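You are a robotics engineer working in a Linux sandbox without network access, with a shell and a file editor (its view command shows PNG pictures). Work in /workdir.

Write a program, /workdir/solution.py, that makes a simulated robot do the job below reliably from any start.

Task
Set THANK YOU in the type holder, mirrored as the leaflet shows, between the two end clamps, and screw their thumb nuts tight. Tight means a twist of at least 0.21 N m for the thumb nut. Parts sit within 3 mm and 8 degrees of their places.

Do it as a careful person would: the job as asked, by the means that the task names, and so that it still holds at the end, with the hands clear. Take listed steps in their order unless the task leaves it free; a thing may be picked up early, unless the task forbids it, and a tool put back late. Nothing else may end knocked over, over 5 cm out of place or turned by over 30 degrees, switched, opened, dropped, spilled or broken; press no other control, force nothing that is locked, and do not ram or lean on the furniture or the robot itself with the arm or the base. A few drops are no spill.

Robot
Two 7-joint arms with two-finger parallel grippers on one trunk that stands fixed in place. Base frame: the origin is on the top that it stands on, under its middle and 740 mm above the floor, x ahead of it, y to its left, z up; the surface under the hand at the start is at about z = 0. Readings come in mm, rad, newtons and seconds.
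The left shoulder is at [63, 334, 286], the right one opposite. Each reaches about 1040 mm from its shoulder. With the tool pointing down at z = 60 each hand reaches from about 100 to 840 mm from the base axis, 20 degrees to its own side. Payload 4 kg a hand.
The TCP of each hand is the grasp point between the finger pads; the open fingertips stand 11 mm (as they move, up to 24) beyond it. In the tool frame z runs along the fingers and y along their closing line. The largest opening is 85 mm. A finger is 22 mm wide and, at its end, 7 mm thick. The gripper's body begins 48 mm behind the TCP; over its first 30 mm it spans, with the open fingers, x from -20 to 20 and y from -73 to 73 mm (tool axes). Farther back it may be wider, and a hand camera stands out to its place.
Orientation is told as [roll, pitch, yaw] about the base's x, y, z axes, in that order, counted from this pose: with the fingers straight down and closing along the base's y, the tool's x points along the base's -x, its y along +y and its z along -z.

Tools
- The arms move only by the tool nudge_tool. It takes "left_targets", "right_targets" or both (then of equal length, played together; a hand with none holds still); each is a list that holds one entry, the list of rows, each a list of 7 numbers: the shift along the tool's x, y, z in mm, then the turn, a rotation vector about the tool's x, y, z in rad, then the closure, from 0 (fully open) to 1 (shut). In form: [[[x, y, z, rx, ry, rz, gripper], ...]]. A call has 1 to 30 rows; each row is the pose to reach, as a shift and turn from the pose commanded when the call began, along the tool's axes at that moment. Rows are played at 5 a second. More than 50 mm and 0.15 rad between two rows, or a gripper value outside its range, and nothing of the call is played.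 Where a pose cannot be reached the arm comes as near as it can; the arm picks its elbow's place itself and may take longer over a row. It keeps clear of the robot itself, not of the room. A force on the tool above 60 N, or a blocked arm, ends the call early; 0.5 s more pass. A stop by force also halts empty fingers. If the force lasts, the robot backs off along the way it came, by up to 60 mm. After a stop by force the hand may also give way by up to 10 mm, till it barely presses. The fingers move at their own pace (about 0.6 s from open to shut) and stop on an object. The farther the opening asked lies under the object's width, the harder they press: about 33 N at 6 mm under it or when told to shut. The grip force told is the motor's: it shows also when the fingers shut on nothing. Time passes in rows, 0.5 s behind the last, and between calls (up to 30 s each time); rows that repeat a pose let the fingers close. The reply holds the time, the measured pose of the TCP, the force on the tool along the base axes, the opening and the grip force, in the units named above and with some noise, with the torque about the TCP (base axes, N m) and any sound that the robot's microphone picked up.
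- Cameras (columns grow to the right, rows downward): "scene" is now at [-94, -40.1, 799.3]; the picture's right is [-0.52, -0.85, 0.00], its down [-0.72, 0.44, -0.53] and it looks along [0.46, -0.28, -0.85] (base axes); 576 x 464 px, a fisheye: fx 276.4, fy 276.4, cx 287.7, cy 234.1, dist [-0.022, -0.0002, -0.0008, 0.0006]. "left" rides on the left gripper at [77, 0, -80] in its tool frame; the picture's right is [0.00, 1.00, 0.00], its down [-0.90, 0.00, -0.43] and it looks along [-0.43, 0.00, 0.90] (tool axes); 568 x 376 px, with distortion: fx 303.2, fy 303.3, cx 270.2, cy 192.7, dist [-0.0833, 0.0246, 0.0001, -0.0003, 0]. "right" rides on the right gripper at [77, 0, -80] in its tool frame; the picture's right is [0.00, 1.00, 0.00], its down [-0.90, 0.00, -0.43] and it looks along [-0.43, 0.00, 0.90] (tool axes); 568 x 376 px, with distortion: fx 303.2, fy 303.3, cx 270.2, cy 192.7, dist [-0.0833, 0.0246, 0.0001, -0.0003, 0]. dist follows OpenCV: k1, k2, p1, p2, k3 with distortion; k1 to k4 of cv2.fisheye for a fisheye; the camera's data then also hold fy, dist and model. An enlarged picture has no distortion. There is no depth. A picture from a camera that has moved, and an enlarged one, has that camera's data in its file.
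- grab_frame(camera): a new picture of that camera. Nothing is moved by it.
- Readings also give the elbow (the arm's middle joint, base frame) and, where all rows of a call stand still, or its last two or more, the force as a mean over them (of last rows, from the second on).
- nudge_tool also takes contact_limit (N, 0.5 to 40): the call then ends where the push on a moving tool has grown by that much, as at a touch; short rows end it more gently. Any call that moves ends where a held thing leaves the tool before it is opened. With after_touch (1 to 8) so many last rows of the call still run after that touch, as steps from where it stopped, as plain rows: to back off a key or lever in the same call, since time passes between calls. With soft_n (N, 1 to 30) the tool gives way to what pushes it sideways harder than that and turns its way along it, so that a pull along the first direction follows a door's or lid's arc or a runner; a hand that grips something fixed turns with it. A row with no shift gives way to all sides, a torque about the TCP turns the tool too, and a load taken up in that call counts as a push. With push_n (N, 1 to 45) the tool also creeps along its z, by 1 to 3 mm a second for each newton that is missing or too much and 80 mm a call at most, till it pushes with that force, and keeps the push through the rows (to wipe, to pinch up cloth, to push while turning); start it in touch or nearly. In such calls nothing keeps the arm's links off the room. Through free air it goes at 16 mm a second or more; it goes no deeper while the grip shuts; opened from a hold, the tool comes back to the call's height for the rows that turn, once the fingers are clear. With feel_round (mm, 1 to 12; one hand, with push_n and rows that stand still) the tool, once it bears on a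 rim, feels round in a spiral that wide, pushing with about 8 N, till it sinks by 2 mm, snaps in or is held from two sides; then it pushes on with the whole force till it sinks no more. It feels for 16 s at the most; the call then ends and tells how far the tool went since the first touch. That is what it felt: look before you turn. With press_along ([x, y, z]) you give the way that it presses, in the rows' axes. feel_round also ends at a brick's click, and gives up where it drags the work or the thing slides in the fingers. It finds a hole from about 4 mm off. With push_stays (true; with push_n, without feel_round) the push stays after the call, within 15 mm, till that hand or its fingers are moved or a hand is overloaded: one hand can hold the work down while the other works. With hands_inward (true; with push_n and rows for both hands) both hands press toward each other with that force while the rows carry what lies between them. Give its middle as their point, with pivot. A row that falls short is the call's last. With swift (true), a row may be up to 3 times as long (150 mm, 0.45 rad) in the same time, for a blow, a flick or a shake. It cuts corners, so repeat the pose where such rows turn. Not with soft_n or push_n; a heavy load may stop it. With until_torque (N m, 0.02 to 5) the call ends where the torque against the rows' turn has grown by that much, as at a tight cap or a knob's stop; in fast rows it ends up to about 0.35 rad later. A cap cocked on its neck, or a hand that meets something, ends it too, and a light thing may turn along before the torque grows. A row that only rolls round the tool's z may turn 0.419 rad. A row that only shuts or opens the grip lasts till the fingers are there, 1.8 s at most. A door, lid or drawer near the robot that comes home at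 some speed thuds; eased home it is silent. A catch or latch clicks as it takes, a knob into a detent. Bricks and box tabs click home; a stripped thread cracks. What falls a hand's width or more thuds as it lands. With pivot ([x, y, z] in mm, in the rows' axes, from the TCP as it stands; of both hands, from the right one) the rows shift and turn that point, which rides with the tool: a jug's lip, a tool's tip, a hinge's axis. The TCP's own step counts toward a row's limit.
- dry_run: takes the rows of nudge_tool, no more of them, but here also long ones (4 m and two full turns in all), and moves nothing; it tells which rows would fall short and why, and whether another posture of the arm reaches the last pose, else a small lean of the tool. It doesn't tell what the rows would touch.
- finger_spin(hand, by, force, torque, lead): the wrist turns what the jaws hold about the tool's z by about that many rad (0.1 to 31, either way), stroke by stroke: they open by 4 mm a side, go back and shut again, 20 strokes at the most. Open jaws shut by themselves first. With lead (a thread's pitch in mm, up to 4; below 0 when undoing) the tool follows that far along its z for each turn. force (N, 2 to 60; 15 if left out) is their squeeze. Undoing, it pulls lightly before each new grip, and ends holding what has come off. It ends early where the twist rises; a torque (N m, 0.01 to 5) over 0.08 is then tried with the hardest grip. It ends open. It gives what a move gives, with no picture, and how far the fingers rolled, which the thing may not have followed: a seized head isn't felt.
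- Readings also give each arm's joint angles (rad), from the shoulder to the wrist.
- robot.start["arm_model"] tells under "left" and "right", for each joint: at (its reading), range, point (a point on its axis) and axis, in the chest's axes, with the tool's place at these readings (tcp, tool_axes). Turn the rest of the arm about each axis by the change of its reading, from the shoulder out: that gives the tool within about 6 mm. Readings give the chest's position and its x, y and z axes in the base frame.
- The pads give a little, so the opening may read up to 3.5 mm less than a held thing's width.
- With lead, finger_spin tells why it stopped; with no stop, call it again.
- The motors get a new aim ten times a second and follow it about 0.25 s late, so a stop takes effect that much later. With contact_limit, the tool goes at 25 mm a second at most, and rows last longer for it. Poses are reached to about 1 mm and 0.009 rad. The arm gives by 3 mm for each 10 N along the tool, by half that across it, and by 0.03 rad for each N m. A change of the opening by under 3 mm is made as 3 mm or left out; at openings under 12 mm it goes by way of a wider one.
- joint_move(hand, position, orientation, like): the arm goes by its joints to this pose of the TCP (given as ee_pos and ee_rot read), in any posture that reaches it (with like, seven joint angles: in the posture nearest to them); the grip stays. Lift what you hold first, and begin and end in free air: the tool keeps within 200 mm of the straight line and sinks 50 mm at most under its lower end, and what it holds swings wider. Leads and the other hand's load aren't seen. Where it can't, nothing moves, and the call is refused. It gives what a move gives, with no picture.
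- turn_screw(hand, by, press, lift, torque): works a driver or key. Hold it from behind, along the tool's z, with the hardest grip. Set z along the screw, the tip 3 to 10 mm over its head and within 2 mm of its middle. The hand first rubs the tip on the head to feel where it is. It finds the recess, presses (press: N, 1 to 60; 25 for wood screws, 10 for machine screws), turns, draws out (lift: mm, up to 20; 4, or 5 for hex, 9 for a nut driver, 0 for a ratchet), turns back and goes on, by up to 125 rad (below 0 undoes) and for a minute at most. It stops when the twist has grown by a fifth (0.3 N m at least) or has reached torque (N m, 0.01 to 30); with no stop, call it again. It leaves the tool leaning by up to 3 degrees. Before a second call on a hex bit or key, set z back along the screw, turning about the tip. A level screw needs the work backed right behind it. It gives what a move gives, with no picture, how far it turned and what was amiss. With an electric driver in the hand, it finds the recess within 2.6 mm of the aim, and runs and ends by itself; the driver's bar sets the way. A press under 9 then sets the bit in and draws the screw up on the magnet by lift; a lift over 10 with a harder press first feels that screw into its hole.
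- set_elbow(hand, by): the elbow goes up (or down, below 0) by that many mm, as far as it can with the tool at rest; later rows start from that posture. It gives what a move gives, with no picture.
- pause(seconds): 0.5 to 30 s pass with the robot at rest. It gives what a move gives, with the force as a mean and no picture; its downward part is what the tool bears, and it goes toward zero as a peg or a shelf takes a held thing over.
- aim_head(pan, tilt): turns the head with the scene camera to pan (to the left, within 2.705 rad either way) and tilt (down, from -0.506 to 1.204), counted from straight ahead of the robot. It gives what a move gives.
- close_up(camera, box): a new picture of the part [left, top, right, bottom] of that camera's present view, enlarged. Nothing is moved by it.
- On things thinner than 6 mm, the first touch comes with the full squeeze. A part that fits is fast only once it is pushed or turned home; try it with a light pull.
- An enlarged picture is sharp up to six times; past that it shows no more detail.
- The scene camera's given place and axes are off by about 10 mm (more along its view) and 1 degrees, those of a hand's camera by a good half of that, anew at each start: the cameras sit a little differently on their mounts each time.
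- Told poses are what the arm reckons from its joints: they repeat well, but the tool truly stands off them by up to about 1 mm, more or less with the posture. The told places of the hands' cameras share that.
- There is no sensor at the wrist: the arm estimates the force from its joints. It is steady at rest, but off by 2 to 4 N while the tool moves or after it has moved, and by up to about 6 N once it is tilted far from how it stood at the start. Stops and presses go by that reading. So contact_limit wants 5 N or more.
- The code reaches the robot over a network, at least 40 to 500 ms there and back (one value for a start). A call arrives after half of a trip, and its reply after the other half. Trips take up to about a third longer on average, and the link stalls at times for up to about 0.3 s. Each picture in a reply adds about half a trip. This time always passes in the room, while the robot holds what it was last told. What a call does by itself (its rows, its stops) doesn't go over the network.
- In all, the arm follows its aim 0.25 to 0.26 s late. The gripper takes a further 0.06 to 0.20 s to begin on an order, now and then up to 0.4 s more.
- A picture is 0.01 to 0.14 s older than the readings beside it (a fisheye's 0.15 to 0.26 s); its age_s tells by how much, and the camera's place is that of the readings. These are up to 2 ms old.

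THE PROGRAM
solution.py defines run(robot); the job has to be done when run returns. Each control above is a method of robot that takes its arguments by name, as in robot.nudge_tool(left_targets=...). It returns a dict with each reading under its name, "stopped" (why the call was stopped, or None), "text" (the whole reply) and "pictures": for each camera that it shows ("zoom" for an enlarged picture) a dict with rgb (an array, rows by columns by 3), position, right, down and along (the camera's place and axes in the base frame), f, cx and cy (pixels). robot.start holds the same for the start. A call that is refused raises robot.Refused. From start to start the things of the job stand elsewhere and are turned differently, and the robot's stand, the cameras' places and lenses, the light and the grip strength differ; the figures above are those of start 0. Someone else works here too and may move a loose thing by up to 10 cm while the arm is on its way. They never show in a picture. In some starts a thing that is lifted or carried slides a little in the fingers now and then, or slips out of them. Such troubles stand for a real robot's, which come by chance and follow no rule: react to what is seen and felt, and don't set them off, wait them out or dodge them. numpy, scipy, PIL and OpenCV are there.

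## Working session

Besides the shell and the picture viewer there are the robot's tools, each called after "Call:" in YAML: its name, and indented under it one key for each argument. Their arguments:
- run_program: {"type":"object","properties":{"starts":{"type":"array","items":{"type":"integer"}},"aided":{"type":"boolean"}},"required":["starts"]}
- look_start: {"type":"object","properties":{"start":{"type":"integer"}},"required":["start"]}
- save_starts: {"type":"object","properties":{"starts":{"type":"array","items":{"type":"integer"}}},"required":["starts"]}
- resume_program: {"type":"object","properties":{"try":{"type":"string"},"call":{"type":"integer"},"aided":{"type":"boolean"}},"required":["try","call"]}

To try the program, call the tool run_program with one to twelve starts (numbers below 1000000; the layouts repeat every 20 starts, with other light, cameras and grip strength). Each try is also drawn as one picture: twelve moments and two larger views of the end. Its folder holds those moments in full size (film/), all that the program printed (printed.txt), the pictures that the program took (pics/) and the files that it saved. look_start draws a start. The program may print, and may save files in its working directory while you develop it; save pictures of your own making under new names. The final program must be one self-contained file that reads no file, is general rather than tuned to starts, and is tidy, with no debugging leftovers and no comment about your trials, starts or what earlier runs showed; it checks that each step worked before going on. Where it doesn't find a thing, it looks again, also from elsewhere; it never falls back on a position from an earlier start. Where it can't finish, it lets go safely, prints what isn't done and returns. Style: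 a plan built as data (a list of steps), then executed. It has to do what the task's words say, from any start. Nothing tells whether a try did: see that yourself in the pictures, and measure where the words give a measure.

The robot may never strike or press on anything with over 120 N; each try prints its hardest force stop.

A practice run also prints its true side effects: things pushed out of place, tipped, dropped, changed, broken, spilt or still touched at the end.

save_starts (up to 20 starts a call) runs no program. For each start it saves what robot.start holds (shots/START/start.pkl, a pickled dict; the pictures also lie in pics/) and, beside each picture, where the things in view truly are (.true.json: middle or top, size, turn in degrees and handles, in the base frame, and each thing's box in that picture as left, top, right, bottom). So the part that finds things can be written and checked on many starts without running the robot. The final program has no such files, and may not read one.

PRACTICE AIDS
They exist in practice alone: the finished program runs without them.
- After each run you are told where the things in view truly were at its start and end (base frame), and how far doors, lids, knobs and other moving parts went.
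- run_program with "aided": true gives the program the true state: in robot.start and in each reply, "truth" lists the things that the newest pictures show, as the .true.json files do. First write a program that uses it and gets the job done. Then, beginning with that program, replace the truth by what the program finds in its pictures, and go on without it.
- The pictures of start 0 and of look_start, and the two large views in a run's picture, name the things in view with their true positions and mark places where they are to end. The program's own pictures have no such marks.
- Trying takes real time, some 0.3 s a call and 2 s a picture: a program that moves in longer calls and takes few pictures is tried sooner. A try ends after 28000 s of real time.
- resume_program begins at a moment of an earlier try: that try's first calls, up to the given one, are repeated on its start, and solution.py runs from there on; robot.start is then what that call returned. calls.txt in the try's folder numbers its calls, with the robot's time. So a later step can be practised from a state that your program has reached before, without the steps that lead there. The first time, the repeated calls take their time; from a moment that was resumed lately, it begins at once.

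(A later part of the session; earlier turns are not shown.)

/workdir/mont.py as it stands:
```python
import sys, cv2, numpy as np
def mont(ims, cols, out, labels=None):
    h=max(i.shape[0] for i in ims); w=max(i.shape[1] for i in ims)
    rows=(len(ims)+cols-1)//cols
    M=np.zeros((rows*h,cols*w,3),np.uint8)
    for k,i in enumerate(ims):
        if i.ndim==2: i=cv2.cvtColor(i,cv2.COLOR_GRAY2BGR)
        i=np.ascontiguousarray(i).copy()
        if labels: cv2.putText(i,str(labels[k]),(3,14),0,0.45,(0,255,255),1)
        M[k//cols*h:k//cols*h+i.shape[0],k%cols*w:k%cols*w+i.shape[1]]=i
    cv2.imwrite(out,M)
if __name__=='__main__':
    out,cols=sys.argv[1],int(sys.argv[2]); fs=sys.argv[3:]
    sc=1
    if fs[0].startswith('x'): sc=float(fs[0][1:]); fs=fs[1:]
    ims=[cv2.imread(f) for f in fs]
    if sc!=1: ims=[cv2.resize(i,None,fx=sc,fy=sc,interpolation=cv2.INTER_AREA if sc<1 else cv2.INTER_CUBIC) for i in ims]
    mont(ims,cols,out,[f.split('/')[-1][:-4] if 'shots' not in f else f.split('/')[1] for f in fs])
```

View /workdir/tmp/a.png

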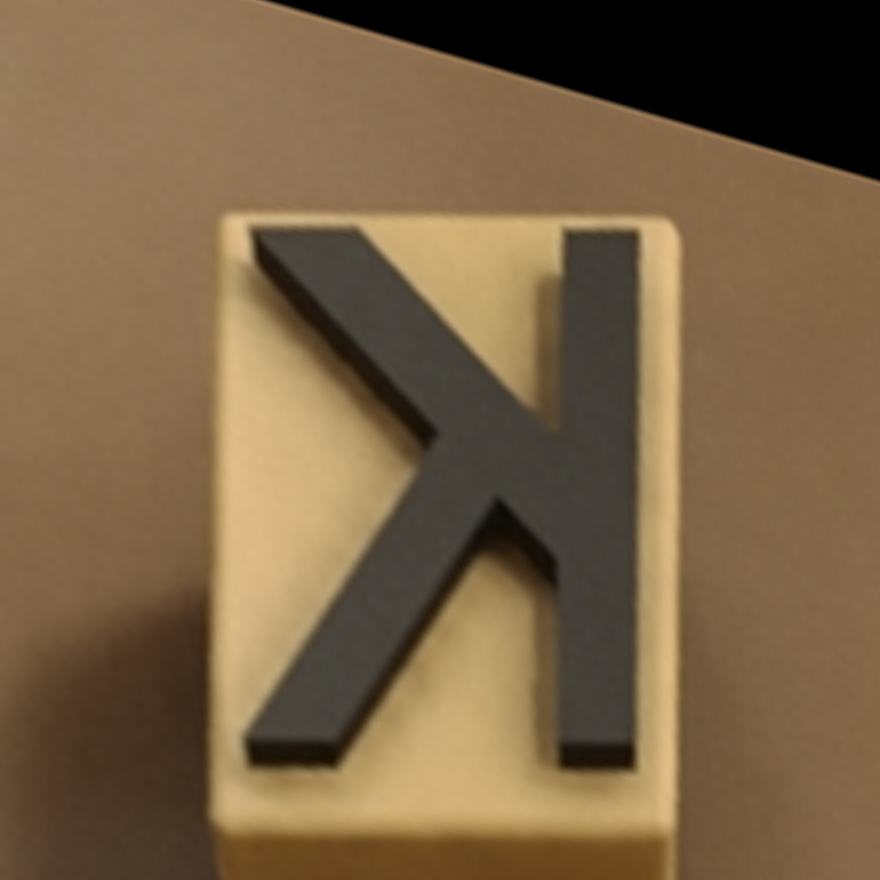

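```bash
mkdir -p /workdir/src && cd /workdir && cat > src/a_head.py <<'E'
"""Sets THANK YOU in the type holder, between the end clamps, and screws the thumb nuts tight.

Lengths are in mm and angles in rad.  A frame is a 4 x 4 matrix; a pose is (x, y, z, yaw, pitch).
The holder's frame has x to the right as seen from the red rail, and y from the red rail to the
grey one.  A part's frame lies in its underside: under the middle of a block, with y toward the
top of its letter, and under the hole of a nut or clamp, with x from a clamp's bar to its tab.
The hand's frame lies in the TCP, with z toward the wrist, y along the closing line and the camera
on the side of -x.
"""
import itertools
from dataclasses import dataclass, field
from functools import cache

import cv2
import numpy as np
from numpy import pi
from numpy.linalg import inv, norm
from scipy.ndimage import gaussian_filter1d, map_coordinates
from scipy.optimize import least_squares
from scipy.spatial.transform import Rotation

# ---------------------------------------------------------------------------------- the job

PLATE_TOP, RAIL_TOP, STUD_TOP = 12.0, 22.0, 34.5
STUD_X, ROW_Y = 100.0, 28.4
COLUMNS = [-48.6 + 24.1 * k for k in range(5)]
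TORQUE = 0.35


@dataclass(frozen=True)
class Step:
    action: str
    kind: str
    place: tuple  # x, y, z and yaw in the holder's frame


PLAN = [
    Step("hang", "clamp", (-STUD_X, 0, PLATE_TOP, pi)),
    Step("hang", "clamp", (STUD_X, 0, PLATE_TOP, 0)),
    *[Step("set", kind, (x, y, PLATE_TOP, 0))
      for y, row in ((ROW_Y, ("K", "N", "A", "H", "T")), (-ROW_Y, ("heart", "U", "O", "Y", "heart")))
      for x, kind in zip(COLUMNS, row)],
    Step("screw", "nut", (-STUD_X, 0, RAIL_TOP, 0)),
    Step("screw", "nut", (STUD_X, 0, RAIL_TOP, 0)),
]


class Setback(Exception):
    """A step did not work, and may be tried again."""


# ---------------------------------------------------------------------------------- geometry

def frame(x=0.0, y=0.0, z=0.0, yaw=0.0, pitch=0.0):
    """The frame of a pose, or the frames of arrays of them."""
    c, s, cp, sp = np.cos(yaw), np.sin(yaw), np.cos(pitch), np.sin(pitch)
    cells = np.broadcast_arrays(c * cp, -s, c * sp, x, s * cp, c, s * sp, y, -sp, 0, cp, z, 0, 0, 0, 1)
    return np.stack(cells, -1).reshape(cells[0].shape + (4, 4)).astype(float)


def rigid(shift, rotation):
    result = np.eye(4)
    result[:3, :3], result[:3, 3] = rotation, shift
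    return result


def twist(vector):
    """The frame of a shift and a rotation vector."""
    return rigid(vector[:3], cv2.Rodrigues(np.asarray(vector[3:6], float))[0])


def untwist(matrix):
    return np.r_[matrix[:3, 3], Rotation.from_matrix(matrix[:3, :3]).as_rotvec()]


def pose_of(matrix):
    yaw = np.arctan2(-matrix[0, 1], matrix[1, 1])
    return np.r_[matrix[:3, 3], yaw, np.arctan2(-matrix[2, 0], matrix[2, 2])]


def apply(matrix, points):
    return np.asarray(points, float) @ matrix[:3, :3].T + matrix[:3, 3]


def wrap(angle, period=2 * pi):
    return (angle + period / 2) % period - period / 2


def grid(xs, ys, z=0.0):
    x, y = np.meshgrid(xs, ys)
    return np.stack([x, y, np.full(x.shape, z)], -1)


def apart(a, b):
    """The distance between two frames as seen from above."""
    return norm(a[:2, 3] - b[:2, 3])


@dataclass
class Solid:
    """A box with rounded edges; with two sizes of zero, a rod."""
    place: np.ndarray
    half: tuple
    radius: float = 0.0

    def distance(self, points):
        beyond = np.abs((points - self.place[:3, 3]) @ self.place[:3, :3]) - self.half
        return norm(np.maximum(beyond, 0), axis=-1) + np.minimum(beyond.max(-1), 0) - self.radius


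def rod(start, end, radius):
    start, end = np.asarray(start, float), np.asarray(end, float)
    dx, dy, dz = end - start
    place = frame(*(start + end) / 2, np.arctan2(dy, dx), np.arctan2(np.hypot(dx, dy), dz))
    return Solid(place, (0, 0, norm(end - start) / 2), radius)


def clearance(balls, solids):
    """The least gap between balls (x, y, z, radius) and solids."""
    return min(((s.distance(balls[..., :3]) - balls[..., 3]).min() for s in solids), default=np.inf)


# ---------------------------------------------------------------------------------- the parts

# Colour weights that are higher inside an outline than outside; ANY takes any change of colour.
INK, BLUE, RED, GREY, ANY = (0, -1, 0), (-1, 0, 1), (1, -1, 0), (-1, 0, 1), (0, 0, 0)


def arc(x, y, radius, start, end, count=7):
    angles = np.radians(np.linspace(start, end, count))
    return list(zip(x + radius * np.cos(angles), y + radius * np.sin(angles)))


def both_sides(right_half):
    return right_half + [(-x, y) for x, y in reversed(right_half)]


def edge_points(lines, top, foot, colour, spacing=1.0):
    """Rows of x, y, outward normal, top height, foot height and colour weights along polylines.

    The inside lies to the left of a line.  Where the face under an edge is turned to the camera,
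    the outline is seen at the foot; with a foot of nan such an edge is left out.
    """
    rows = []
    for line in lines:
        for a, b in itertools.pairwise(np.array(line, float)):
            length = norm(b - a)
            if length > 0.3:
                along, count = (b - a) / length, max(1, round(length / spacing) - 1)
                for offset in (np.arange(count) - (count - 1) / 2) * length / (count + 1):
                    rows.append([*((a + b) / 2 + offset * along), along[1], -along[0], top, foot, *colour])
    return np.array(rows)


def closed(polygons):
    return [polygon + polygon[:1] for polygon in polygons]


@dataclass
class Shape:
    family: str
    polygons: list  # the figure that is seen from above
    height: float
    edges: np.ndarray
    boxes: list  # x of the middle, half length and half width of what it fills
    widths: tuple  # between the fingers, with the closing line along y and along x
    grip_height: float
    symmetry: int = 1


def block(*polygons, symmetry=1):
    edges = edge_points(closed(polygons), 28.6, 26.3, INK)
    return Shape("block", polygons, 28.6, edges, [(0, 12, 16)], (32, 24), 37.5, symmetry)


def stadium(radius):
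    return both_sides(arc(0, -3, radius, -90, 0) + arc(0, 3, radius, 0, 90))


CLAMP = [both_sides([(44, -39), (44, -25), (13, -25), (13, 18)])]
CLAMP = [[(y, -x) for x, y in CLAMP[0]]]
NUT = [arc(0, 0, 14.3, 0, 360, 37)]
SHAPES = {
    "T": block(both_sides([(2, -13), (2, 9), (10, 9), (10, 13)])),
    "H": block(both_sides([(6, -2), (6, -13), (10, -13), (10, 13), (6, 13), (6, 2)]), symmetry=2),
    "A": block(both_sides([(4.1, -7), (5.8, -13), (10, -13), (2.65, 13)]),
               [(0, 7.1), (2.9, -3), (-2.9, -3)]),
    "N": block([(-10, -13), (-5.2, -13), (6, 5.4), (6, -13), (10, -13), (10, 13), (5.2, 13),
                (-6, -5.4), (-6, 13), (-10, 13)], symmetry=2),
    "K": block([(-10, -13), (-5.15, -13), (2.85, -0.65), (6, -3.9), (6, -13), (10, -13), (10, 13),
                (6, 13), (6, 2.3), (-4.35, 13), (-10, 13), (-0.25, 2.65)]),
    "Y": block(both_sides([(2, -13), (2, -1.3), (10, 13), (5.4, 13), (0, 3.2)])),
    "O": block(stadium(10), stadium(6)[::-1], symmetry=2),
    "U": block(both_sides(arc(0, -3, 10, -90, 0) + [(10, 13), (6, 13)] + arc(0, -3, 6, 0, -90))),
    "heart": block(both_sides([(0, -10.3)] + arc(4.8, 3.9, 5.25, -40, 156, 11))),
    "clamp": Shape("clamp", CLAMP, 10.0, edge_points(closed(CLAMP), 10, 0, BLUE, 2),
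                   [(-32, 7, 44), (-3.5, 21.5, 13)], (26, None), 26.5),
    "nut": Shape("nut", NUT, 14.0, edge_points(NUT + [arc(0, 0, 4.3, 360, 0, 37)], 14, 14, ANY, 3),
                 [(0, 13, 13)], (28.5, 28.5), 27.5, 8),
}

PLATE_CORNERS = [[(s * x, s * y) for x, y in corner] for s in (1, -1) for corner in (
    [(84, -55.7), (124, -55.7), (124, -16)], [(124, 16), (124, 55.7), (84, 55.7)])]
HOLDER_EDGES = np.vstack([
    edge_points(PLATE_CORNERS, 11.6, np.nan, GREY, 3),
    edge_points([[(-77, -54.9), (77, -54.9)], [(77, -44.75), (-77, -44.75)]], 20.5, PLATE_TOP, RED, 5),
    edge_points([[(77.8, -53.4), (77.8, -46.2)], [(-77.8, -46.2), (-77.8, -53.4)]], RAIL_TOP, PLATE_TOP, RED),
])


@dataclass(eq=False)
class Part:
    kind: str
    place: np.ndarray

    @property
    def shape(self):
        return SHAPES[self.kind]

    def solids(self):
        half = self.shape.height / 2
        return [Solid(self.place @ frame(x, 0, half), (a, b, half)) for x, a, b in self.shape.boxes]


E
cat > src/b_vision.py <<'E'
# ---------------------------------------------------------------------------------- seeing

class View:
    """A picture with its camera; the mount takes the told frame of the camera to the true one."""

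    def __init__(self, picture, mount):
        axes = np.array([picture[name] for name in ("right", "down", "along")], float).T
        self.told = rigid(picture["position"], Rotation.from_matrix(axes).as_matrix())
        self.camera = self.told @ mount
        self.picture = picture
        self.rgb = np.asarray(picture["rgb"], np.float32)

    @property
    def eye(self):
        return self.camera[:3, 3]

    def pixels(self, points):
        lens, local = self.picture, apply(inv(self.camera), points)
        across = np.maximum(norm(local[..., :2], axis=-1), 1e-9)
        angle = np.arctan2(across, local[..., 2])
        if lens.get("model") == "fisheye":
            radius = angle * np.polyval([*lens["dist"][3::-1], 1], angle ** 2)
        else:
            radius = np.tan(np.minimum(angle, 1.2))
            if "dist" in lens:
                radius = radius * np.polyval([*lens["dist"][1::-1], 1], radius ** 2)
        focal = np.array([lens["f"], lens.get("fy", lens["f"])])
        return local[..., :2] * (radius / across)[..., None] * focal + [lens["cx"], lens["cy"]]

    def colours(self, points):
        """The colours at a 2-D array of points; nan outside the picture."""
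        pixels = self.pixels(points).astype(np.float32)
        return cv2.remap(self.rgb, pixels, None, cv2.INTER_LINEAR, borderValue=(np.nan,) * 3)

    def footprint(self, base):
        """The least and greatest x and y, in the frame base, of the table that is in the picture."""
        points = grid(np.arange(-700, 701, 20), np.arange(-400, 401, 20), 15)
        inside = points[np.isfinite(self.colours(apply(base, points))[..., 0])][:, :2]
        return (inside.min(0) - 20, inside.max(0) + 20) if len(inside) else (np.zeros(2), np.zeros(2))


def trace(view, edges, place, reach):
    """Looks across each edge point for its step in colour.

    Returns rows of x, y, normal and height of the point, and the ray to the step in the camera's frame.
    """
    xy, normal, top, foot, weights = np.split(edges, [2, 4, 5, 6], axis=1)
    facing = ((apply(inv(place), view.eye)[:2] - xy) * normal).sum(1, keepdims=True) > 0
    height = np.where(facing, foot, top)
    points, across = np.c_[xy, np.nan_to_num(height)], np.c_[normal, np.zeros(len(xy))]
    offsets = np.linspace(-1.3, 1.3, 41) * reach
    spacing = offsets[1] - offsets[0]
    pixel = norm(view.eye - place[:3, 3]) / view.picture["f"]
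    blur = max(spacing, 0.6 * pixel)
    profiles = view.colours(apply(place, points[:, None] + offsets[:, None] * across[:, None]))
    slopes = -gaussian_filter1d(profiles, blur / spacing, axis=1, order=1, mode="nearest") * blur / spacing
    steps = np.where(weights.any(1, keepdims=True), (slopes * weights[:, None]).sum(-1), norm(slopes, axis=-1))
    steps = np.nan_to_num(steps)
    peaks = (steps[:, 1:-1] > steps[:, :-2]) & (steps[:, 1:-1] >= steps[:, 2:])
    best = 1 + (peaks * steps[:, 1:-1] * np.exp(-(offsets[1:-1] / reach) ** 2)).argmax(1)
    before, peak, after = (steps[np.arange(len(best)), best + k] for k in (-1, 0, 1))
    found = (peak > 2) & (peak > before) & (peak >= after) & np.isfinite(height[:, 0])
    shift = offsets[best] + spacing * (after - before) / np.maximum(2 * (2 * peak - before - after), 1e-6)
    rays = apply(inv(view.camera) @ place, points + shift[:, None] * across)
    return np.c_[xy, normal, height, rays][found]


def misfit(traced, camera, place):
    """How far outside its edge each traced ray meets the thing."""
    local = inv(place) @ camera
    eye, rays = local[:3, 3], traced[:, 5:] @ local[:3, :3].T
    hits = eye[:2] + rays[:, :2] * ((traced[:, 4] - eye[2]) / rays[:, 2])[:, None]
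    return ((hits - traced[:, :2]) * traced[:, 2:4]).sum(1)


def solve(misfits, start, spread, noise):
    """Robust least squares for values that lie about spread from zero, and a swelling of the outline."""
    spread = np.r_[spread, 0.3]

    def residuals(scaled):
        values = scaled * spread
        errors = (misfits(values[:-1]) - values[-1]) / noise
        return np.r_[np.sign(errors) * np.sqrt(np.log1p(errors ** 2)), scaled]

    return least_squares(residuals, np.r_[start, 0] / spread, method="lm", max_nfev=400).x[:-1] * spread[:-1]


def fit(view, edges, guess, spread, reaches):
    """Lays the edges on the picture.  Returns their frame, the share that agrees, and the traced rows."""
    centre = frame(z=edges[:, 4].mean())
    pixel = norm(view.eye - guess[:3, 3]) / view.picture["f"]

    def place(values):
        return guess @ centre @ twist(values) @ inv(centre)

    values = np.zeros(6)
    for reach in reaches:
        traced = trace(view, edges, place(values), reach)
        values = solve(lambda v: misfit(traced, view.camera, place(v)), values, spread, reach / 4)
    agree = np.abs(misfit(traced, view.camera, place(values))) < max(0.45, 0.7 * pixel)
    return place(values), agree.sum() / len(edges), traced


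def log_ratio(rgb, above, below):
    return np.log((rgb[..., above] + 8) / (rgb[..., below] + 8))


def brassiness(rgb):
    """Brass is a deep yellow, unless it mirrors a lamp."""
    return np.minimum(log_ratio(rgb, 1, 2) + np.clip((rgb[..., 0] - 215) / 30, 0, 1.3), 1.4)


# For each family: its mark in a picture, the least contrast of it, and the template's cell and half size.
FAMILIES = {
    "block": (lambda rgb: -np.log(rgb[..., 1] + 20), 0.25, 1.5, 13),
    "clamp": (lambda rgb: np.minimum(log_ratio(rgb, 2, 0), 0.5), 0.3, 3.0, 21),
    "nut": (brassiness, 0.4, 1.5, 13),
}


@cache
def templates(family):
    """The kinds and yaws of a family's templates, with their figures and the cells that count."""
    _, _, cell, half = FAMILIES[family]
    size, fine = 2 * half + 1, 8

    def draw(polygons, yaw):
        canvas = np.zeros((size * fine, size * fine), np.float32)
        turned = [np.array(p) @ frame(yaw=yaw)[:2, :2].T * fine / cell + (size * fine - 1) / 2 for p in polygons]
        cv2.fillPoly(canvas, [np.round(p).astype(np.int32) for p in turned], 1)
        return cv2.GaussianBlur(cv2.resize(canvas, (size, size), interpolation=cv2.INTER_AREA), (0, 0), 0.6)

    labels, figures, supports = [], [], []
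    for kind, shape in SHAPES.items():
        if shape.family == family:
            for yaw in np.arange(0, 2 * pi / shape.symmetry - 0.01, pi / 20):
                figure = draw(shape.polygons, yaw)
                if family == "block":
                    support = draw([both_sides([(11.5, -15.5), (11.5, 15.5)])], yaw) > 0.5
                else:
                    support = cv2.dilate(figure, cv2.getStructuringElement(cv2.MORPH_ELLIPSE, (7, 7))) > 0.5
                    support &= draw([arc(0, 0, 6, 0, 360, 13)], 0) < 0.5
                labels.append((kind, yaw))
                figures.append(figure.ravel())
                supports.append(support.ravel() / support.sum())
    return labels, np.array(figures, np.float32).T, np.array(supports, np.float32).T


def match(view, base, family):
    """The parts of a family that stand on the plane of the frame base, as (likeness, part), best first."""
    mark, least_contrast, cell, half = FAMILIES[family]
    labels, figures, supports = templates(family)
    height, size = SHAPES[labels[0][0]].height, 2 * half + 1
    low, high = view.footprint(base)
    if (high - low).min() < cell * size:
        return []
    points = grid(np.arange(low[0], high[0], cell / 2), np.arange(low[1], high[1], cell / 2), height)
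    marks = mark(cv2.GaussianBlur(view.colours(apply(base, points)), (0, 0), 1))[::2, ::2]
    seen = np.isfinite(marks)
    marks = np.where(seen, marks - np.median(marks[seen]), 0).astype(np.float32)
    disc = cv2.getStructuringElement(cv2.MORPH_ELLIPSE, (half | 1, half | 1))
    standing_out = cv2.blur(marks - cv2.erode(marks, np.ones((size, size))), (half, half))
    likely = (standing_out > least_contrast / 2) & cv2.erode(seen.astype(np.uint8), disc).astype(bool)
    if family == "block":
        likely &= cv2.dilate(marks, disc) - cv2.erode(marks, disc) > least_contrast
    windows = np.lib.stride_tricks.sliding_window_view(np.pad(marks, half), (size, size))
    centred = figures - (figures * supports).sum(0)
    variance = (centred ** 2 * supports).sum(0)
    hits, cells = [], np.argwhere(likely)
    for chunk in np.array_split(cells, len(cells) // 4000 + 1):
        patches = windows[chunk[:, 0], chunk[:, 1]].reshape(len(chunk), size * size)
        contrast = patches @ (centred * supports) / variance
        scatter = np.maximum(patches ** 2 @ supports - (patches @ supports) ** 2, 1e-6)
        likeness = contrast * np.sqrt(variance / scatter) * (contrast > least_contrast)
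        hits += [(row.max(), row.argmax(), *points[2 * i, 2 * j, :2])
                 for row, (i, j) in zip(likeness, chunk) if row.max() > 0.6]
    found = []
    for likeness, index, x, y in sorted(hits, reverse=True):
        if all(np.hypot(x - u, y - v) > cell * half for _, _, u, v in found):
            found.append((likeness, index, x, y))
    return [(likeness, Part(labels[index][0], base @ frame(x, y, 0, labels[index][1])))
            for likeness, index, x, y in found]


def find_holder(view):
    """The holder's frame, roughly: a red rail of the right length with the grey plate beside it."""
    points = grid(np.arange(-100, 800, 2.0), np.arange(-700, 700, 2.0), RAIL_TOP - 3)
    red = np.nan_to_num(log_ratio(view.colours(points), 0, 1)) > 0.7
    count, labels = cv2.connectedComponents(red.astype(np.uint8))
    for label in range(1, count):
        spots = points[labels == label][:, :2]
        if len(spots) > 100:
            variances, axes = np.linalg.eigh(np.cov(spots.T))
            width, length = np.sqrt(12 * variances)
            if width < 30 and 125 < length < 185:
                for sign in (1, -1):
                    holder = frame(*spots.mean(0), 0, np.arctan2(*(sign * axes[::-1, 1]))) @ frame(y=50)
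                    plate = view.colours(apply(holder, grid(np.arange(-70, 71, 5), np.arange(-30, 41, 5), 15)))
                    if np.median(np.abs(log_ratio(plate, 0, 2))) < 0.25:
                        return holder
    return None


def best_outline(view, base, mark, outside, inside, xs, ys, yaws):
    """The frame in which mark is highest at the points inside against the points outside."""
    shifts = grid(xs, ys).reshape(-1, 1, 3)
    scores = []
    for yaw in yaws:
        inner, outer = (mark(view.colours(apply(base, shifts + apply(frame(yaw=yaw), points))))
                        for points in (inside, outside))
        scores.append(np.nan_to_num(inner - outer).mean(1))
    turn, shift = np.unravel_index(np.argmax(scores), np.shape(scores))
    return base @ frame(*shifts[shift, 0], yaws[turn]), np.max(scores)


def table_likeness(view, holder):
    """A function that is near 1 for the colours of the table round the holder, and near 0 for others."""
    around = view.colours(apply(holder, grid(np.arange(-300, 301, 5), np.arange(-200, 81, 5))))
    table = np.nanmedian(log_ratio(around, 0, 2))
    return lambda rgb: np.exp(-((log_ratio(rgb, 0, 2) - table) / (0.35 * table)) ** 2)


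def find_leaflet(view, holder):
    """The frame at the middle of the foot of the leaflet's front sheet, and how well it stands out."""
    table = table_likeness(view, holder)

    def border(inset):
        up = np.arange(10, 100, 6.0)
        sides = [np.c_[np.full(len(up), s * (210 - inset)), up / 2, up * 0.87] for s in (1, -1)]
        return np.vstack([grid(np.arange(-200, 201, 10), [inset / 2], inset * 0.87)[0], *sides])

    return best_outline(view, holder, lambda rgb: 1 - table(rgb), border(-7), border(7),
                        np.arange(-260, 261, 5), np.arange(70, 300, 4), np.radians(np.arange(-12, 13, 1.5)))


def find_wall(view, holder):
    """A frame on the table's far edge, with y toward the wall, and how well that edge stands out."""
    xs = np.arange(-650, 651, 10)
    return best_outline(view, holder, table_likeness(view, holder), grid(xs, [10])[0], grid(xs, [-10])[0],
                        [0], np.arange(280, 600, 4), np.radians(np.arange(-6, 7)))


E
cat > build.sh <<'E'
#!/bin/bash
cd /workdir && cat src/[a-d]_*.py > solution.py
E
chmod +x build.sh; cat src/a_head.py src/b_vision.py > sol.py
cat > tmp/t_scene.py <<'E'
import sys,json,time,pickle; sys.path.insert(0,'/workdir')
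from sol import *
from mont import mont
ims=[]
for s in range(20):
    if s==15: continue
    d=pickle.load(open(f'shots/{s}/start.pkl','rb')); v=View(d['pictures']['scene'],np.eye(4)); t=time.time()
    H=find_holder(v); L,ls=find_leaflet(v,H); W,ws=find_wall(v,H)
    T=json.load(open(f'shots/{s}/pics/000_scene.true.json'))['things']; lf=[t for t in T if t['name']=='leaflet'][0]
    Lt=frame(*lf['centre'][:2],0,np.radians(lf['yaw']))@frame(y=-99)
    print(s,pose_of(H)[[0,1,3]].round(2),'leaf err',pose_of(inv(Lt)@L)[[0,1,3]].round(2),round(ls,2),'wall',pose_of(inv(H)@W)[[1,3]].round(2),round(ws,2),round(time.time()-t,1))
E
python3 tmp/t_scene.py
```

```text
0 [ 348.13 -186.7    -0.81] leaf err [-18.84  -6.47  -0.03] 0.87 wall [ 3.88e+02 -2.00e-02] 0.33 3.4
1 [ 322.85 -146.74   -1.57] leaf err [ 1.46  3.76 -0.01] 0.88 wall [ 3.88e+02 -2.00e-02] 0.35 3.2
2 [ 323.57 -141.59   -1.57] leaf err [-5.06  6.72  0.  ] 0.89 wall [396.  -0.] 0.36 2.6
3 [333.72 266.64  -1.57] leaf err [-16.88  19.22   0.02] 0.7 wall [400.  -0.] 0.37 2.6
4 [ 386.14 -230.94   -0.81] leaf err [-10.02 -14.44  -0.02] 0.76 wall [388.   0.] 0.4 2.5
5 [344.35 150.78  -2.36] leaf err [-14.93  21.44  -0.  ] 0.67 wall [404.   0.] 0.32 3.4
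6 [ 337.06 -155.42   -0.79] leaf err [-0.32  6.   -0.02] 0.75 wall [ 3.96e+02 -2.00e-02] 0.3 3.4
7 [417.35 226.97  -2.35] leaf err [-2.188e+01  1.938e+01  1.000e-02] 0.58 wall [412.  -0.] 0.3 3.4
8 [243.87 -81.78  -0.79] leaf err [-17.92  -4.84  -0.03] 0.69 wall [ 4.08e+02 -2.00e-02] 0.31 3.4
9 [ 345.27 -232.02   -0.78] leaf err [ 1.395e+01  9.230e+00 -1.000e-02] 0.72 wall [ 3.96e+02 -2.00e-02] 0.32 3.5
10 [ 404.06 -236.72   -0.77] leaf err [ 4.41 -1.31 -0.02] 0.69 wall [400.   0.] 0.39 3.4
11 [ 318.34 -241.12   -1.58] leaf err [-2.5   0.18 -0.02] 0.91 wall [396.   0.] 0.35 3.3
12 [437.78 232.86  -2.36] leaf err [-34.23  38.06  -0.  ] 0.62 wall [424.   0.] 0.3 3.3
13 [ 399.75 -240.09   -0.78] leaf err [ 1.147e+01 -7.920e+00 -1.000e-02] 0.71 wall [392.   0.] 0.4 3.2
14 [ 404.54 -235.16   -0.78] leaf err [1.595e+01 4.000e-01 1.000e-02] 0.69 wall [396.   0.] 0.4 3.3
16 [ 197.96 -108.48   -0.77] leaf err [ 1.531e+01 -7.490e+00  1.000e-02] 0.78 wall [3.92e+02 2.00e-02] 0.25 3.3
17 [ 333.22 -136.17   -0.77] leaf err [-21.81  18.81   0.  ] 0.88 wall [ 3.84e+02 -2.00e-02] 0.31 3.2
18 [ 345.38 -173.92   -0.77] leaf err [2.609e+01 2.700e-01 2.000e-02] 0.7 wall [396.   0.] 0.37 3.3
19 [ 285.97 -238.34   -1.6 ] leaf err [ 5.808e+01  2.753e+01 -3.000e-02] 0.71 wall [416.   0.] 0.33 3.3
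```

```bash
cd /workdir && cat > tmp/t_scene.py <<'E'
import sys,json,time,pickle; sys.path.insert(0,'/workdir')
from sol import *
from mont import mont
np.set_printoptions(suppress=True,linewidth=200)
ims=[]; M={}; HH={}
for s in range(20):
    if s==15: continue
    d=pickle.load(open(f'shots/{s}/start.pkl','rb')); t=time.time()
    T=json.load(open(f'shots/{s}/pics/000_scene.true.json'))['things']; lf=[t for t in T if t['name']=='leaflet'][0]
    B=[t for t in T if 'box' in t and ('block' in t['name'] or 'nut' in t['name'])]
    P=np.array([t['centre'] for t in B]); px=np.array([[(t['box'][0]+t['box'][2])/2,(t['box'][1]+t['box'][3])/2] for t in B])
    r=least_squares(lambda m:np.r_[(View(d['pictures']['scene'],twist(m)).pixels(P)-px).ravel()/0.4,m/[10,10,20,.02,.02,.02]],np.zeros(6),x_scale=[10,10,20,.02,.02,.02],loss='soft_l1')
    M[s]=r.x; v=View(d['pictures']['scene'],twist(r.x))
    H=find_holder(v); L,ls=find_leaflet(v,H); W,ws=find_wall(v,H); HH[s]=H
    Lt=frame(*lf['centre'][:2],0,np.radians(lf['yaw']))@frame(y=-99)
    print(s,r.x.round(3),pose_of(H)[[0,1,3]].round(2),'leaf err',pose_of(inv(Lt)@L)[[0,1,3]].round(2),round(ls,2),'wall',pose_of(inv(H)@W)[[1,3]].round(2),round(ws,2))
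pickle.dump((M,HH),open('tmp/scene_mounts.pkl','wb'))
E
python3 tmp/t_scene.py
```

```text
0 [-6.45   3.425 -3.828  0.031  0.001 -0.018] [ 374.57 -195.37   -0.79] leaf err [ 3.15  8.77 -0.01] 0.73 wall [400.     0.02] 0.29
1 [ -0.238   1.49  -18.285   0.009  -0.005  -0.01 ] [ 325.35 -147.84   -1.56] leaf err [0.48 9.26 0.03] 0.89 wall [400.    -0.02] 0.37
2 [ 4.013 -2.16   2.634  0.    -0.    -0.   ] [ 325.51 -145.08   -1.57] leaf err [-1.4   8.62  0.  ] 0.9 wall [396.   0.] 0.38
3 [ 5.34  12.103 -1.964  0.002  0.007 -0.002] [324.55 253.64  -1.57] leaf err [-4.33  9.59  0.02] 0.69 wall [400.  -0.] 0.4
4 [  0.408  -3.114 -10.657   0.01   -0.006  -0.018] [ 406.19 -226.88   -0.79] leaf err [ 2.99  6.64 -0.  ] 0.68 wall [400.   0.] 0.43
5 [ 1.819 -3.383  3.278 -0.013 -0.015  0.011] [334.6  159.98  -2.36] leaf err [-4.74  4.03  0.  ] 0.67 wall [396.   0.] 0.36
6 [  4.395   2.603 -17.747   0.009  -0.003  -0.012] [ 335.19 -156.33   -0.78] leaf err [ 1.33  8.43 -0.01] 0.66 wall [400.    -0.02] 0.27
7 [ 1.393 -4.997  5.574 -0.016 -0.012  0.012] [407.48 233.1   -2.36] leaf err [-7.65  5.24  0.01] 0.63 wall [400.  -0.] 0.31
8 [-7.245 -4.42  23.745  0.015  0.001 -0.017] [264.8  -85.49  -0.78] leaf err [1.69 7.38 0.01] 0.78 wall [404.    -0.02] 0.23
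9 [ -0.335   7.768 -12.231  -0.001   0.     -0.002] [ 332.83 -224.45   -0.78] leaf err [ 4.49  9.56 -0.01] 0.7 wall [396.    -0.02] 0.33
10 [-4.994 -2.673 -0.098 -0.004 -0.004  0.004] [ 406.79 -227.21   -0.78] leaf err [-0.82  7.   -0.02] 0.72 wall [396.    -0.02] 0.42
11 [ 6.986 -2.131 -0.001  0.004 -0.006 -0.009] [ 325.42 -246.39   -1.57] leaf err [-4.38  6.85 -0.03] 0.91 wall [400.   0.] 0.36
12 [-4.976  3.543 23.742 -0.023 -0.007  0.005] [407.2  232.54  -2.36] leaf err [ 5.79  6.64 -0.  ] 0.66 wall [400.   0.] 0.31
13 [-8.283 -0.525  0.033  0.004 -0.007  0.001] [ 405.43 -226.5    -0.78] leaf err [10.93  5.66  0.02] 0.69 wall [396.  -0.] 0.39
14 [-1.688 -1.767  4.852 -0.006 -0.007  0.004] [ 405.14 -224.58   -0.78] leaf err [8.92 8.31 0.01] 0.71 wall [396.   0.] 0.42
16 [-5.091 -5.082 -5.651 -0.013 -0.02   0.022] [195.21 -86.55  -0.79] leaf err [ 0.96  5.48 -0.01] 0.83 wall [400.   0.] 0.28
17 [ 11.997  -4.599 -12.149   0.008   0.008   0.014] [ 337.5  -158.84   -0.78] leaf err [-0.43  6.46 -0.01] 0.79 wall [396.  -0.] 0.3
18 [ 2.635  1.194  5.588 -0.015 -0.013  0.01 ] [ 338.5  -160.64   -0.78] leaf err [ 3.    5.79 -0.01] 0.75 wall [396.   0.] 0.3
19 [-4.95   5.942  9.703 -0.018 -0.026 -0.025] [ 275.94 -199.91   -1.57] leaf err [ 0.64  9.94 -0.  ] 0.91 wall [404.  -0.] 0.41
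```

```bash
cd /workdir && cat >> src/b_vision.py <<'E'
def calibrate(views, traces, holder, mount_spread, holder_spread):
    """The camera's mount and the holder's frame that agree best with the holder's traced edges."""
    def misfits(values):
        mount, place = twist(values[:6]), holder @ twist(values[6:])
        return np.concatenate([misfit(traced, view.told @ mount, place) / norm(view.eye - holder[:3, 3]) * 200
                               for view, traced in zip(views, traces)])

    values = np.zeros(12)
    for noise in (10, 2, 0.4):
        values = solve(misfits, values, np.r_[mount_spread, holder_spread], noise)
    return twist(values[:6]), holder @ twist(values[6:]), np.median(np.abs(misfits(values)))


E
cat src/a_head.py src/b_vision.py > sol.py
cat > dbg.py <<'E'
import numpy as np, cv2
def overlay(S,v,edges,place,traced=None,sc=2,crop=True):
    im=cv2.resize(np.ascontiguousarray(v.picture['rgb'][...,::-1]),None,fx=sc,fy=sc,interpolation=cv2.INTER_CUBIC)
    xy,n=edges[:,:2],edges[:,2:4]; facing=((S.apply(np.linalg.inv(place),v.eye)[:2]-xy)*n).sum(1)>0
    z=np.where(facing,edges[:,5],edges[:,4]); ok=np.isfinite(z)
    px=(v.pixels(S.apply(place,np.c_[xy,z][ok]))+.5)*sc-.5
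    for p in px: cv2.circle(im,tuple(np.round(p*16).astype(int)),16,(0,255,0),-1,cv2.LINE_AA,4)
    if traced is not None:
        for p in (v.pixels(S.apply(v.camera,traced[:,5:]))+.5)*sc-.5: cv2.circle(im,tuple(np.round(p*16).astype(int)),12,(255,0,255),-1,cv2.LINE_AA,4)
    if crop:
        c=px.mean(0); r=max(np.ptp(px,axis=0).max()*0.65,20); im=cv2.getRectSubPix(im,(int(2*r),int(2*r)),tuple(c))
    return im
E
cat > tmp/t_cal.py <<'E'
import sys,json,time,pickle; sys.path.insert(0,'/workdir')
from sol import *
import sol
from mont import mont
from dbg import overlay
np.set_printoptions(suppress=True,linewidth=200)
ims=[]
for f in ('runs/005_start1/log1.pkl','runs/008_start1/log3.pkl'):
    L=[l for l in pickle.load(open(f,'rb')) if l['tag']=='full']; H=frame(327,-146,0,-1.56); V=[];T=[]
    for l in L:
        v=View(l['pic'],np.eye(4)); t=time.time(); P,sh,tr=fit(v,HOLDER_EDGES,H,[15,15,8,.02,.02,.03],(15,5,2)); V.append(v);T.append(tr)
        h=find_holder(v)
        print(apply(inv(H),v.eye).round(),untwist(inv(H)@P).round(3),round(sh,2),round(time.time()-t,2),None if h is None else pose_of(inv(H)@h).round(2)); ims.append(overlay(sol,v,HOLDER_EDGES,P,tr,1,False))
    for sel in (range(len(V)),range(0,len(V),2),range(1,len(V),2)):
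        t=time.time(); M,P,e=calibrate([V[i] for i in sel],[T[i] for i in sel],H,[8,8,8,.015,.015,.015],[20,20,.05,.001,.001,.05]); print(untwist(M).round(4),pose_of(P).round(4),e,time.time()-t)
mont(ims[::2],3,'tmp/a.png')
E
python3 tmp/t_cal.py
```

```text
[  1. -54. 251.] [ 6.397 -1.242 -6.247  0.004 -0.003 -0.027] 0.99 0.16 [ 7.9  -1.07  0.   -0.02 -0.  ]
[ 31. -34. 212.] [ 4.88  -0.442 -6.315  0.006  0.004 -0.025] 0.72 0.12 [-6.82  0.95  0.   -0.01 -0.  ]
[ 44.  -5. 211.] [ 3.79  -0.321 -4.288  0.003  0.005 -0.026] 0.13 0.13 None
[ 30.  26. 212.] [ 1.886 -2.016 -4.186 -0.002  0.016 -0.031] 0.01 0.12 None
[  3.  38. 212.] [ 1.262 -3.729 -3.897 -0.013  0.003 -0.026] 0.02 0.12 [26.21  1.11  0.   -0.06 -0.  ]
[-48.  -5. 251.] [ 3.87  -0.476 -5.436  0.008  0.017 -0.025] 0.67 0.11 [ 5.08  1.42  0.   -0.03 -0.  ]
[-30. -33. 211.] [ 5.786 -3.528 -5.889  0.004 -0.009 -0.028] 0.64 0.13 None
[   1. -123.  180.] [ 6.15  -0.124 -5.295  0.004  0.001 -0.026] 0.77 0.11 [ 5.45 -3.17  0.   -0.03 -0.  ]
[ 0.6992  3.6215 -4.9921  0.0092  0.0078 -0.0029] [ 324.256  -149.6292   -0.0958   -1.5807   -0.0006] 0.35128375428802283 0.2354881763458252
[ 0.3244  2.7432 -5.4229  0.0053  0.0122 -0.0132] [ 324.4222 -149.6688   -0.0008   -1.57     -0.0003] 0.23950636556789506 0.13987064361572266
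[ 2.0615  3.2861 -5.1966  0.0073  0.004  -0.0045] [ 323.9265 -149.5301   -0.0423   -1.5799    0.0001] 0.31361732443749607 0.14475202560424805
[-68.  -4. 380.] [-0.804 -6.82   6.729 -0.01  -0.023 -0.015] 0.36 0.15 None
[-204.  -18.  284.] [-0.136 -8.015  1.444  0.001  0.002 -0.015] 0.1 0.11 None
[ 73. -17. 283.] [ 0.905 -8.988  1.051 -0.012 -0.001 -0.016] 0.19 0.11 None
[-68. -55. 222.] [-0.178 -8.448 -0.927 -0.     0.003 -0.014] 0.01 0.11 None
[-55.  86. 423.] [  0.675 -10.783  12.869   0.004   0.008  -0.02 ] 0.3 0.12 None
[ 11.  62. 352.] [  9.819 -12.88    7.894   0.029  -0.007  -0.025] 0.05 0.1 [-386.23  306.5     0.      2.97   -0.  ]
[-139.   49.  352.] [-21.322   1.342  29.052  -0.013   0.009  -0.016] 0.09 0.13 [-3.98 -6.    0.   -0.01 -0.  ]
[-45. -17. 299.] [ 0.172 -7.112  0.406 -0.004 -0.002 -0.008] 0.13 0.11 None
[-92. -17. 299.] [-2.392 -8.438  4.071 -0.002 -0.002 -0.016] 0.23 0.12 None
[-2.8533  0.7951  4.9041 -0.0111 -0.0009 -0.0062] [ 323.7075 -151.007    -0.0115   -1.5709    0.0006] 1.0538576272367997 0.3731067180633545
[ 1.8885 -2.2295 10.322  -0.0134 -0.0104  0.025 ] [ 325.5053 -142.9693    0.0053   -1.6034   -0.0001] 0.45759957695929065 0.12172484397888184
[-10.598   -6.919   13.1272  -0.0244   0.0148  -0.0089] [ 327.8294 -152.9683    0.0008   -1.5602   -0.0001] 0.6498071862912334 0.07398533821105957
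```

View /workdir/tmp/a.png

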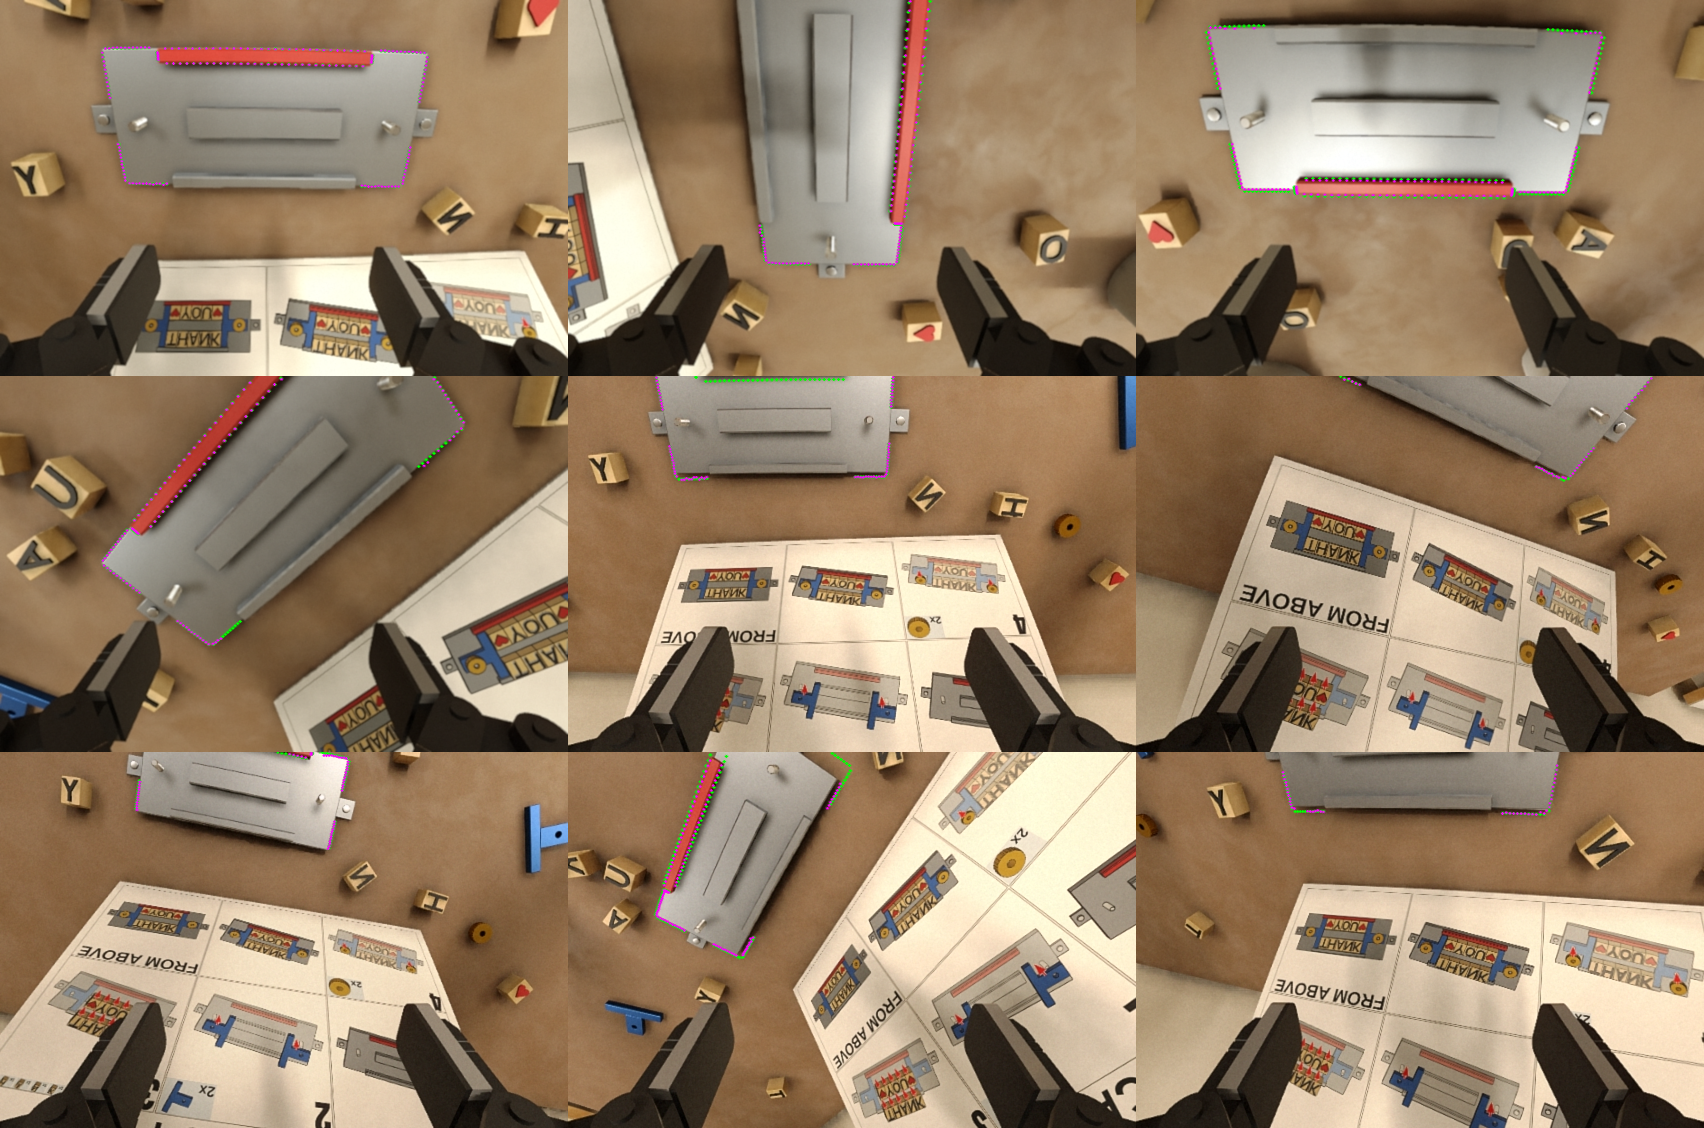

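```bash
cd /workdir && cat > tmp/t_cal2.py <<'E'
import sys,json,time,pickle; sys.path.insert(0,'/workdir')
from sol import *
import sol
from mont import mont
from dbg import overlay
np.set_printoptions(suppress=True,linewidth=200)
ims=[]
L=[l for l in pickle.load(open('runs/005_start1/log1.pkl','rb'))]; H=frame(324.4,-149.7,0,-1.5727)
M=twist([1.2,2.75,-5.03,0.008,0.0081,-0.0107])
def rep(v,tr,H):
    e=misfit(tr,v.camera,H); out=[]
    for nm,m in [('p-y',(tr[:,3]<-.5)&(abs(tr[:,0])>80)),('p+y',(tr[:,3]>.5)&(abs(tr[:,0])>80)),('p-x',(tr[:,2]<-.5)&(abs(tr[:,0])>80)),('p+x',(tr[:,2]>.5)&(abs(tr[:,0])>80)),
       ('r-y',(tr[:,3]<-.5)&(abs(tr[:,0])<80)),('r+y',(tr[:,3]>.5)&(abs(tr[:,0])<80)),('r-x',(tr[:,2]<-.5)&(abs(tr[:,0])<80)),('r+x',(tr[:,2]>.5)&(abs(tr[:,0])<80))]:
        out.append(f'{nm} {np.median(e[m]):5.2f}' if m.sum()>2 else f'{nm}      ')
    return ' '.join(out)
for l in L:
    if l['tag'] not in('full','holder'): continue
    v=View(l['pic'],M); tr=trace(v,HOLDER_EDGES,H,2.5); print(l['tag'].ljust(7),apply(inv(H),v.eye).round(),rep(v,tr,H))
    if l['tag']=='full': ims.append(overlay(sol,v,HOLDER_EDGES,H,tr,4,False))
cv2.imwrite('tmp/a.png',np.hstack([ims[2][500:1150,650:1500],ims[4][300:950,1100:1800]]))
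E
python3 tmp/t_cal2.py
```

```text
full    [ -4. -51. 257.] p-y  0.31 p+y -0.78 p-x -0.40 p+x -0.16 r-y  0.18 r+y  0.01 r-x -0.58 r+x -0.43
holder  [ -4. -51. 257.] p-y -0.17 p+y -0.50 p-x       p+x -0.60 r-y -0.09 r+y  0.15 r-x       r+x -0.60
holder  [ -4. -51. 257.] p-y       p+y -0.43 p-x       p+x       r-y -0.09 r+y  0.14 r-x -0.24 r+x -0.57
holder  [ -4. -51. 257.] p-y -0.27 p+y -0.49 p-x -0.21 p+x       r-y -0.11 r+y  0.16 r-x -0.24 r+x      
full    [ 27. -32. 218.] p-y  0.11 p+y -0.89 p-x -1.19 p+x -0.06 r-y  0.25 r+y -0.37 r-x -1.23 r+x      
holder  [ 27. -32. 218.] p-y       p+y -0.95 p-x       p+x -0.34 r-y  0.16 r+y -0.54 r-x       r+x      
holder  [ 27. -32. 218.] p-y -0.05 p+y       p-x -0.70 p+x       r-y  0.17 r+y -0.46 r-x -0.80 r+x      
holder  [ 27. -32. 218.] p-y -0.01 p+y -0.85 p-x -0.77 p+x       r-y  0.19 r+y -0.51 r-x -0.84 r+x      
full    [ 40.  -3. 217.] p-y -0.58 p+y -0.17 p-x -1.38 p+x       r-y -0.31 r+y -0.82 r-x -1.47 r+x      
holder  [ 40.  -3. 217.] p-y       p+y       p-x       p+x       r-y -0.27 r+y -1.37 r-x       r+x      
holder  [ 40.  -3. 217.] p-y       p+y       p-x       p+x       r-y -0.28 r+y -1.37 r-x       r+x      
holder  [ 40.  -3. 217.] p-y -0.44 p+y -0.42 p-x -1.01 p+x       r-y -0.24 r+y -1.43 r-x -1.00 r+x      
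full    [ 27.  28. 218.] p-y -0.97 p+y  0.07 p-x -0.62 p+x -0.34 r-y -0.64 r+y -1.56 r-x -0.77 r+x -0.27
holder  [ 27.  28. 218.] p-y -0.81 p+y       p-x       p+x -0.30 r-y -0.45 r+y -2.42 r-x       r+x -0.21
holder  [ 27.  28. 218.] p-y -0.76 p+y -1.06 p-x -0.64 p+x       r-y -0.34 r+y -2.32 r-x       r+x -0.17
holder  [ 27.  28. 218.] p-y -0.66 p+y -0.90 p-x -0.50 p+x       r-y -0.36 r+y -2.34 r-x -0.49 r+x      
full    [ -0.  40. 217.] p-y -1.19 p+y -0.79 p-x -0.41 p+x -0.63 r-y -0.79 r+y -1.97 r-x -0.40 r+x -0.61
holder  [ -0.  40. 217.] p-y -1.02 p+y -0.88 p-x       p+x -0.50 r-y -0.69 r+y -2.62 r-x       r+x -0.36
holder  [ -0.  40. 217.] p-y -0.97 p+y       p-x       p+x       r-y -0.62 r+y -2.66 r-x -0.61 r+x -0.34
holder  [ -0.  40. 217.] p-y -1.02 p+y -0.71 p-x -0.75 p+x       r-y -0.64 r+y -2.64 r-x -0.66 r+x      
full    [-54.  -4. 256.] p-y  0.04 p+y -0.47 p-x  0.11 p+x       r-y  0.07 r+y -0.89 r-x -0.34 r+x -0.92
holder  [-54.  -4. 256.] p-y -0.10 p+y -1.68 p-x       p+x       r-y  0.16 r+y -1.51 r-x       r+x -1.05
holder  [-54.  -4. 256.] p-y       p+y       p-x       p+x       r-y  0.17 r+y -1.49 r-x       r+x      
holder  [-54.  -4. 256.] p-y -0.13 p+y  0.03 p-x  0.14 p+x       r-y  0.17 r+y -1.48 r-x -0.03 r+x      
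full    [-34. -30. 217.] p-y  0.12 p+y -0.22 p-x  0.12 p+x -0.94 r-y  0.03 r+y -0.26 r-x       r+x -1.24
holder  [-34. -30. 217.] p-y -0.49 p+y -0.45 p-x       p+x -1.02 r-y -0.29 r+y -0.13 r-x       r+x -1.11
holder  [-34. -30. 217.] p-y -0.41 p+y       p-x       p+x -0.86 r-y -0.25 r+y -0.14 r-x       r+x -1.04
holder  [-34. -30. 217.] p-y       p+y -0.39 p-x  0.14 p+x       r-y -0.29 r+y -0.15 r-x       r+x      
full    [  -3. -123.  185.] p-y       p+y -2.14 p-x -0.97 p+x -0.52 r-y  0.71 r+y -1.24 r-x -0.80 r+x -0.51
holder  [  -3. -123.  185.] p-y       p+y -1.78 p-x       p+x -0.71 r-y  0.74 r+y -1.00 r-x       r+x -0.68
holder  [  -3. -123.  185.] p-y       p+y -1.96 p-x       p+x       r-y  0.78 r+y -1.02 r-x       r+x      
holder  [  -3. -123.  185.] p-y       p+y -1.97 p-x -0.77 p+x       r-y  0.77 r+y -1.05 r-x -0.64 r+x      
```

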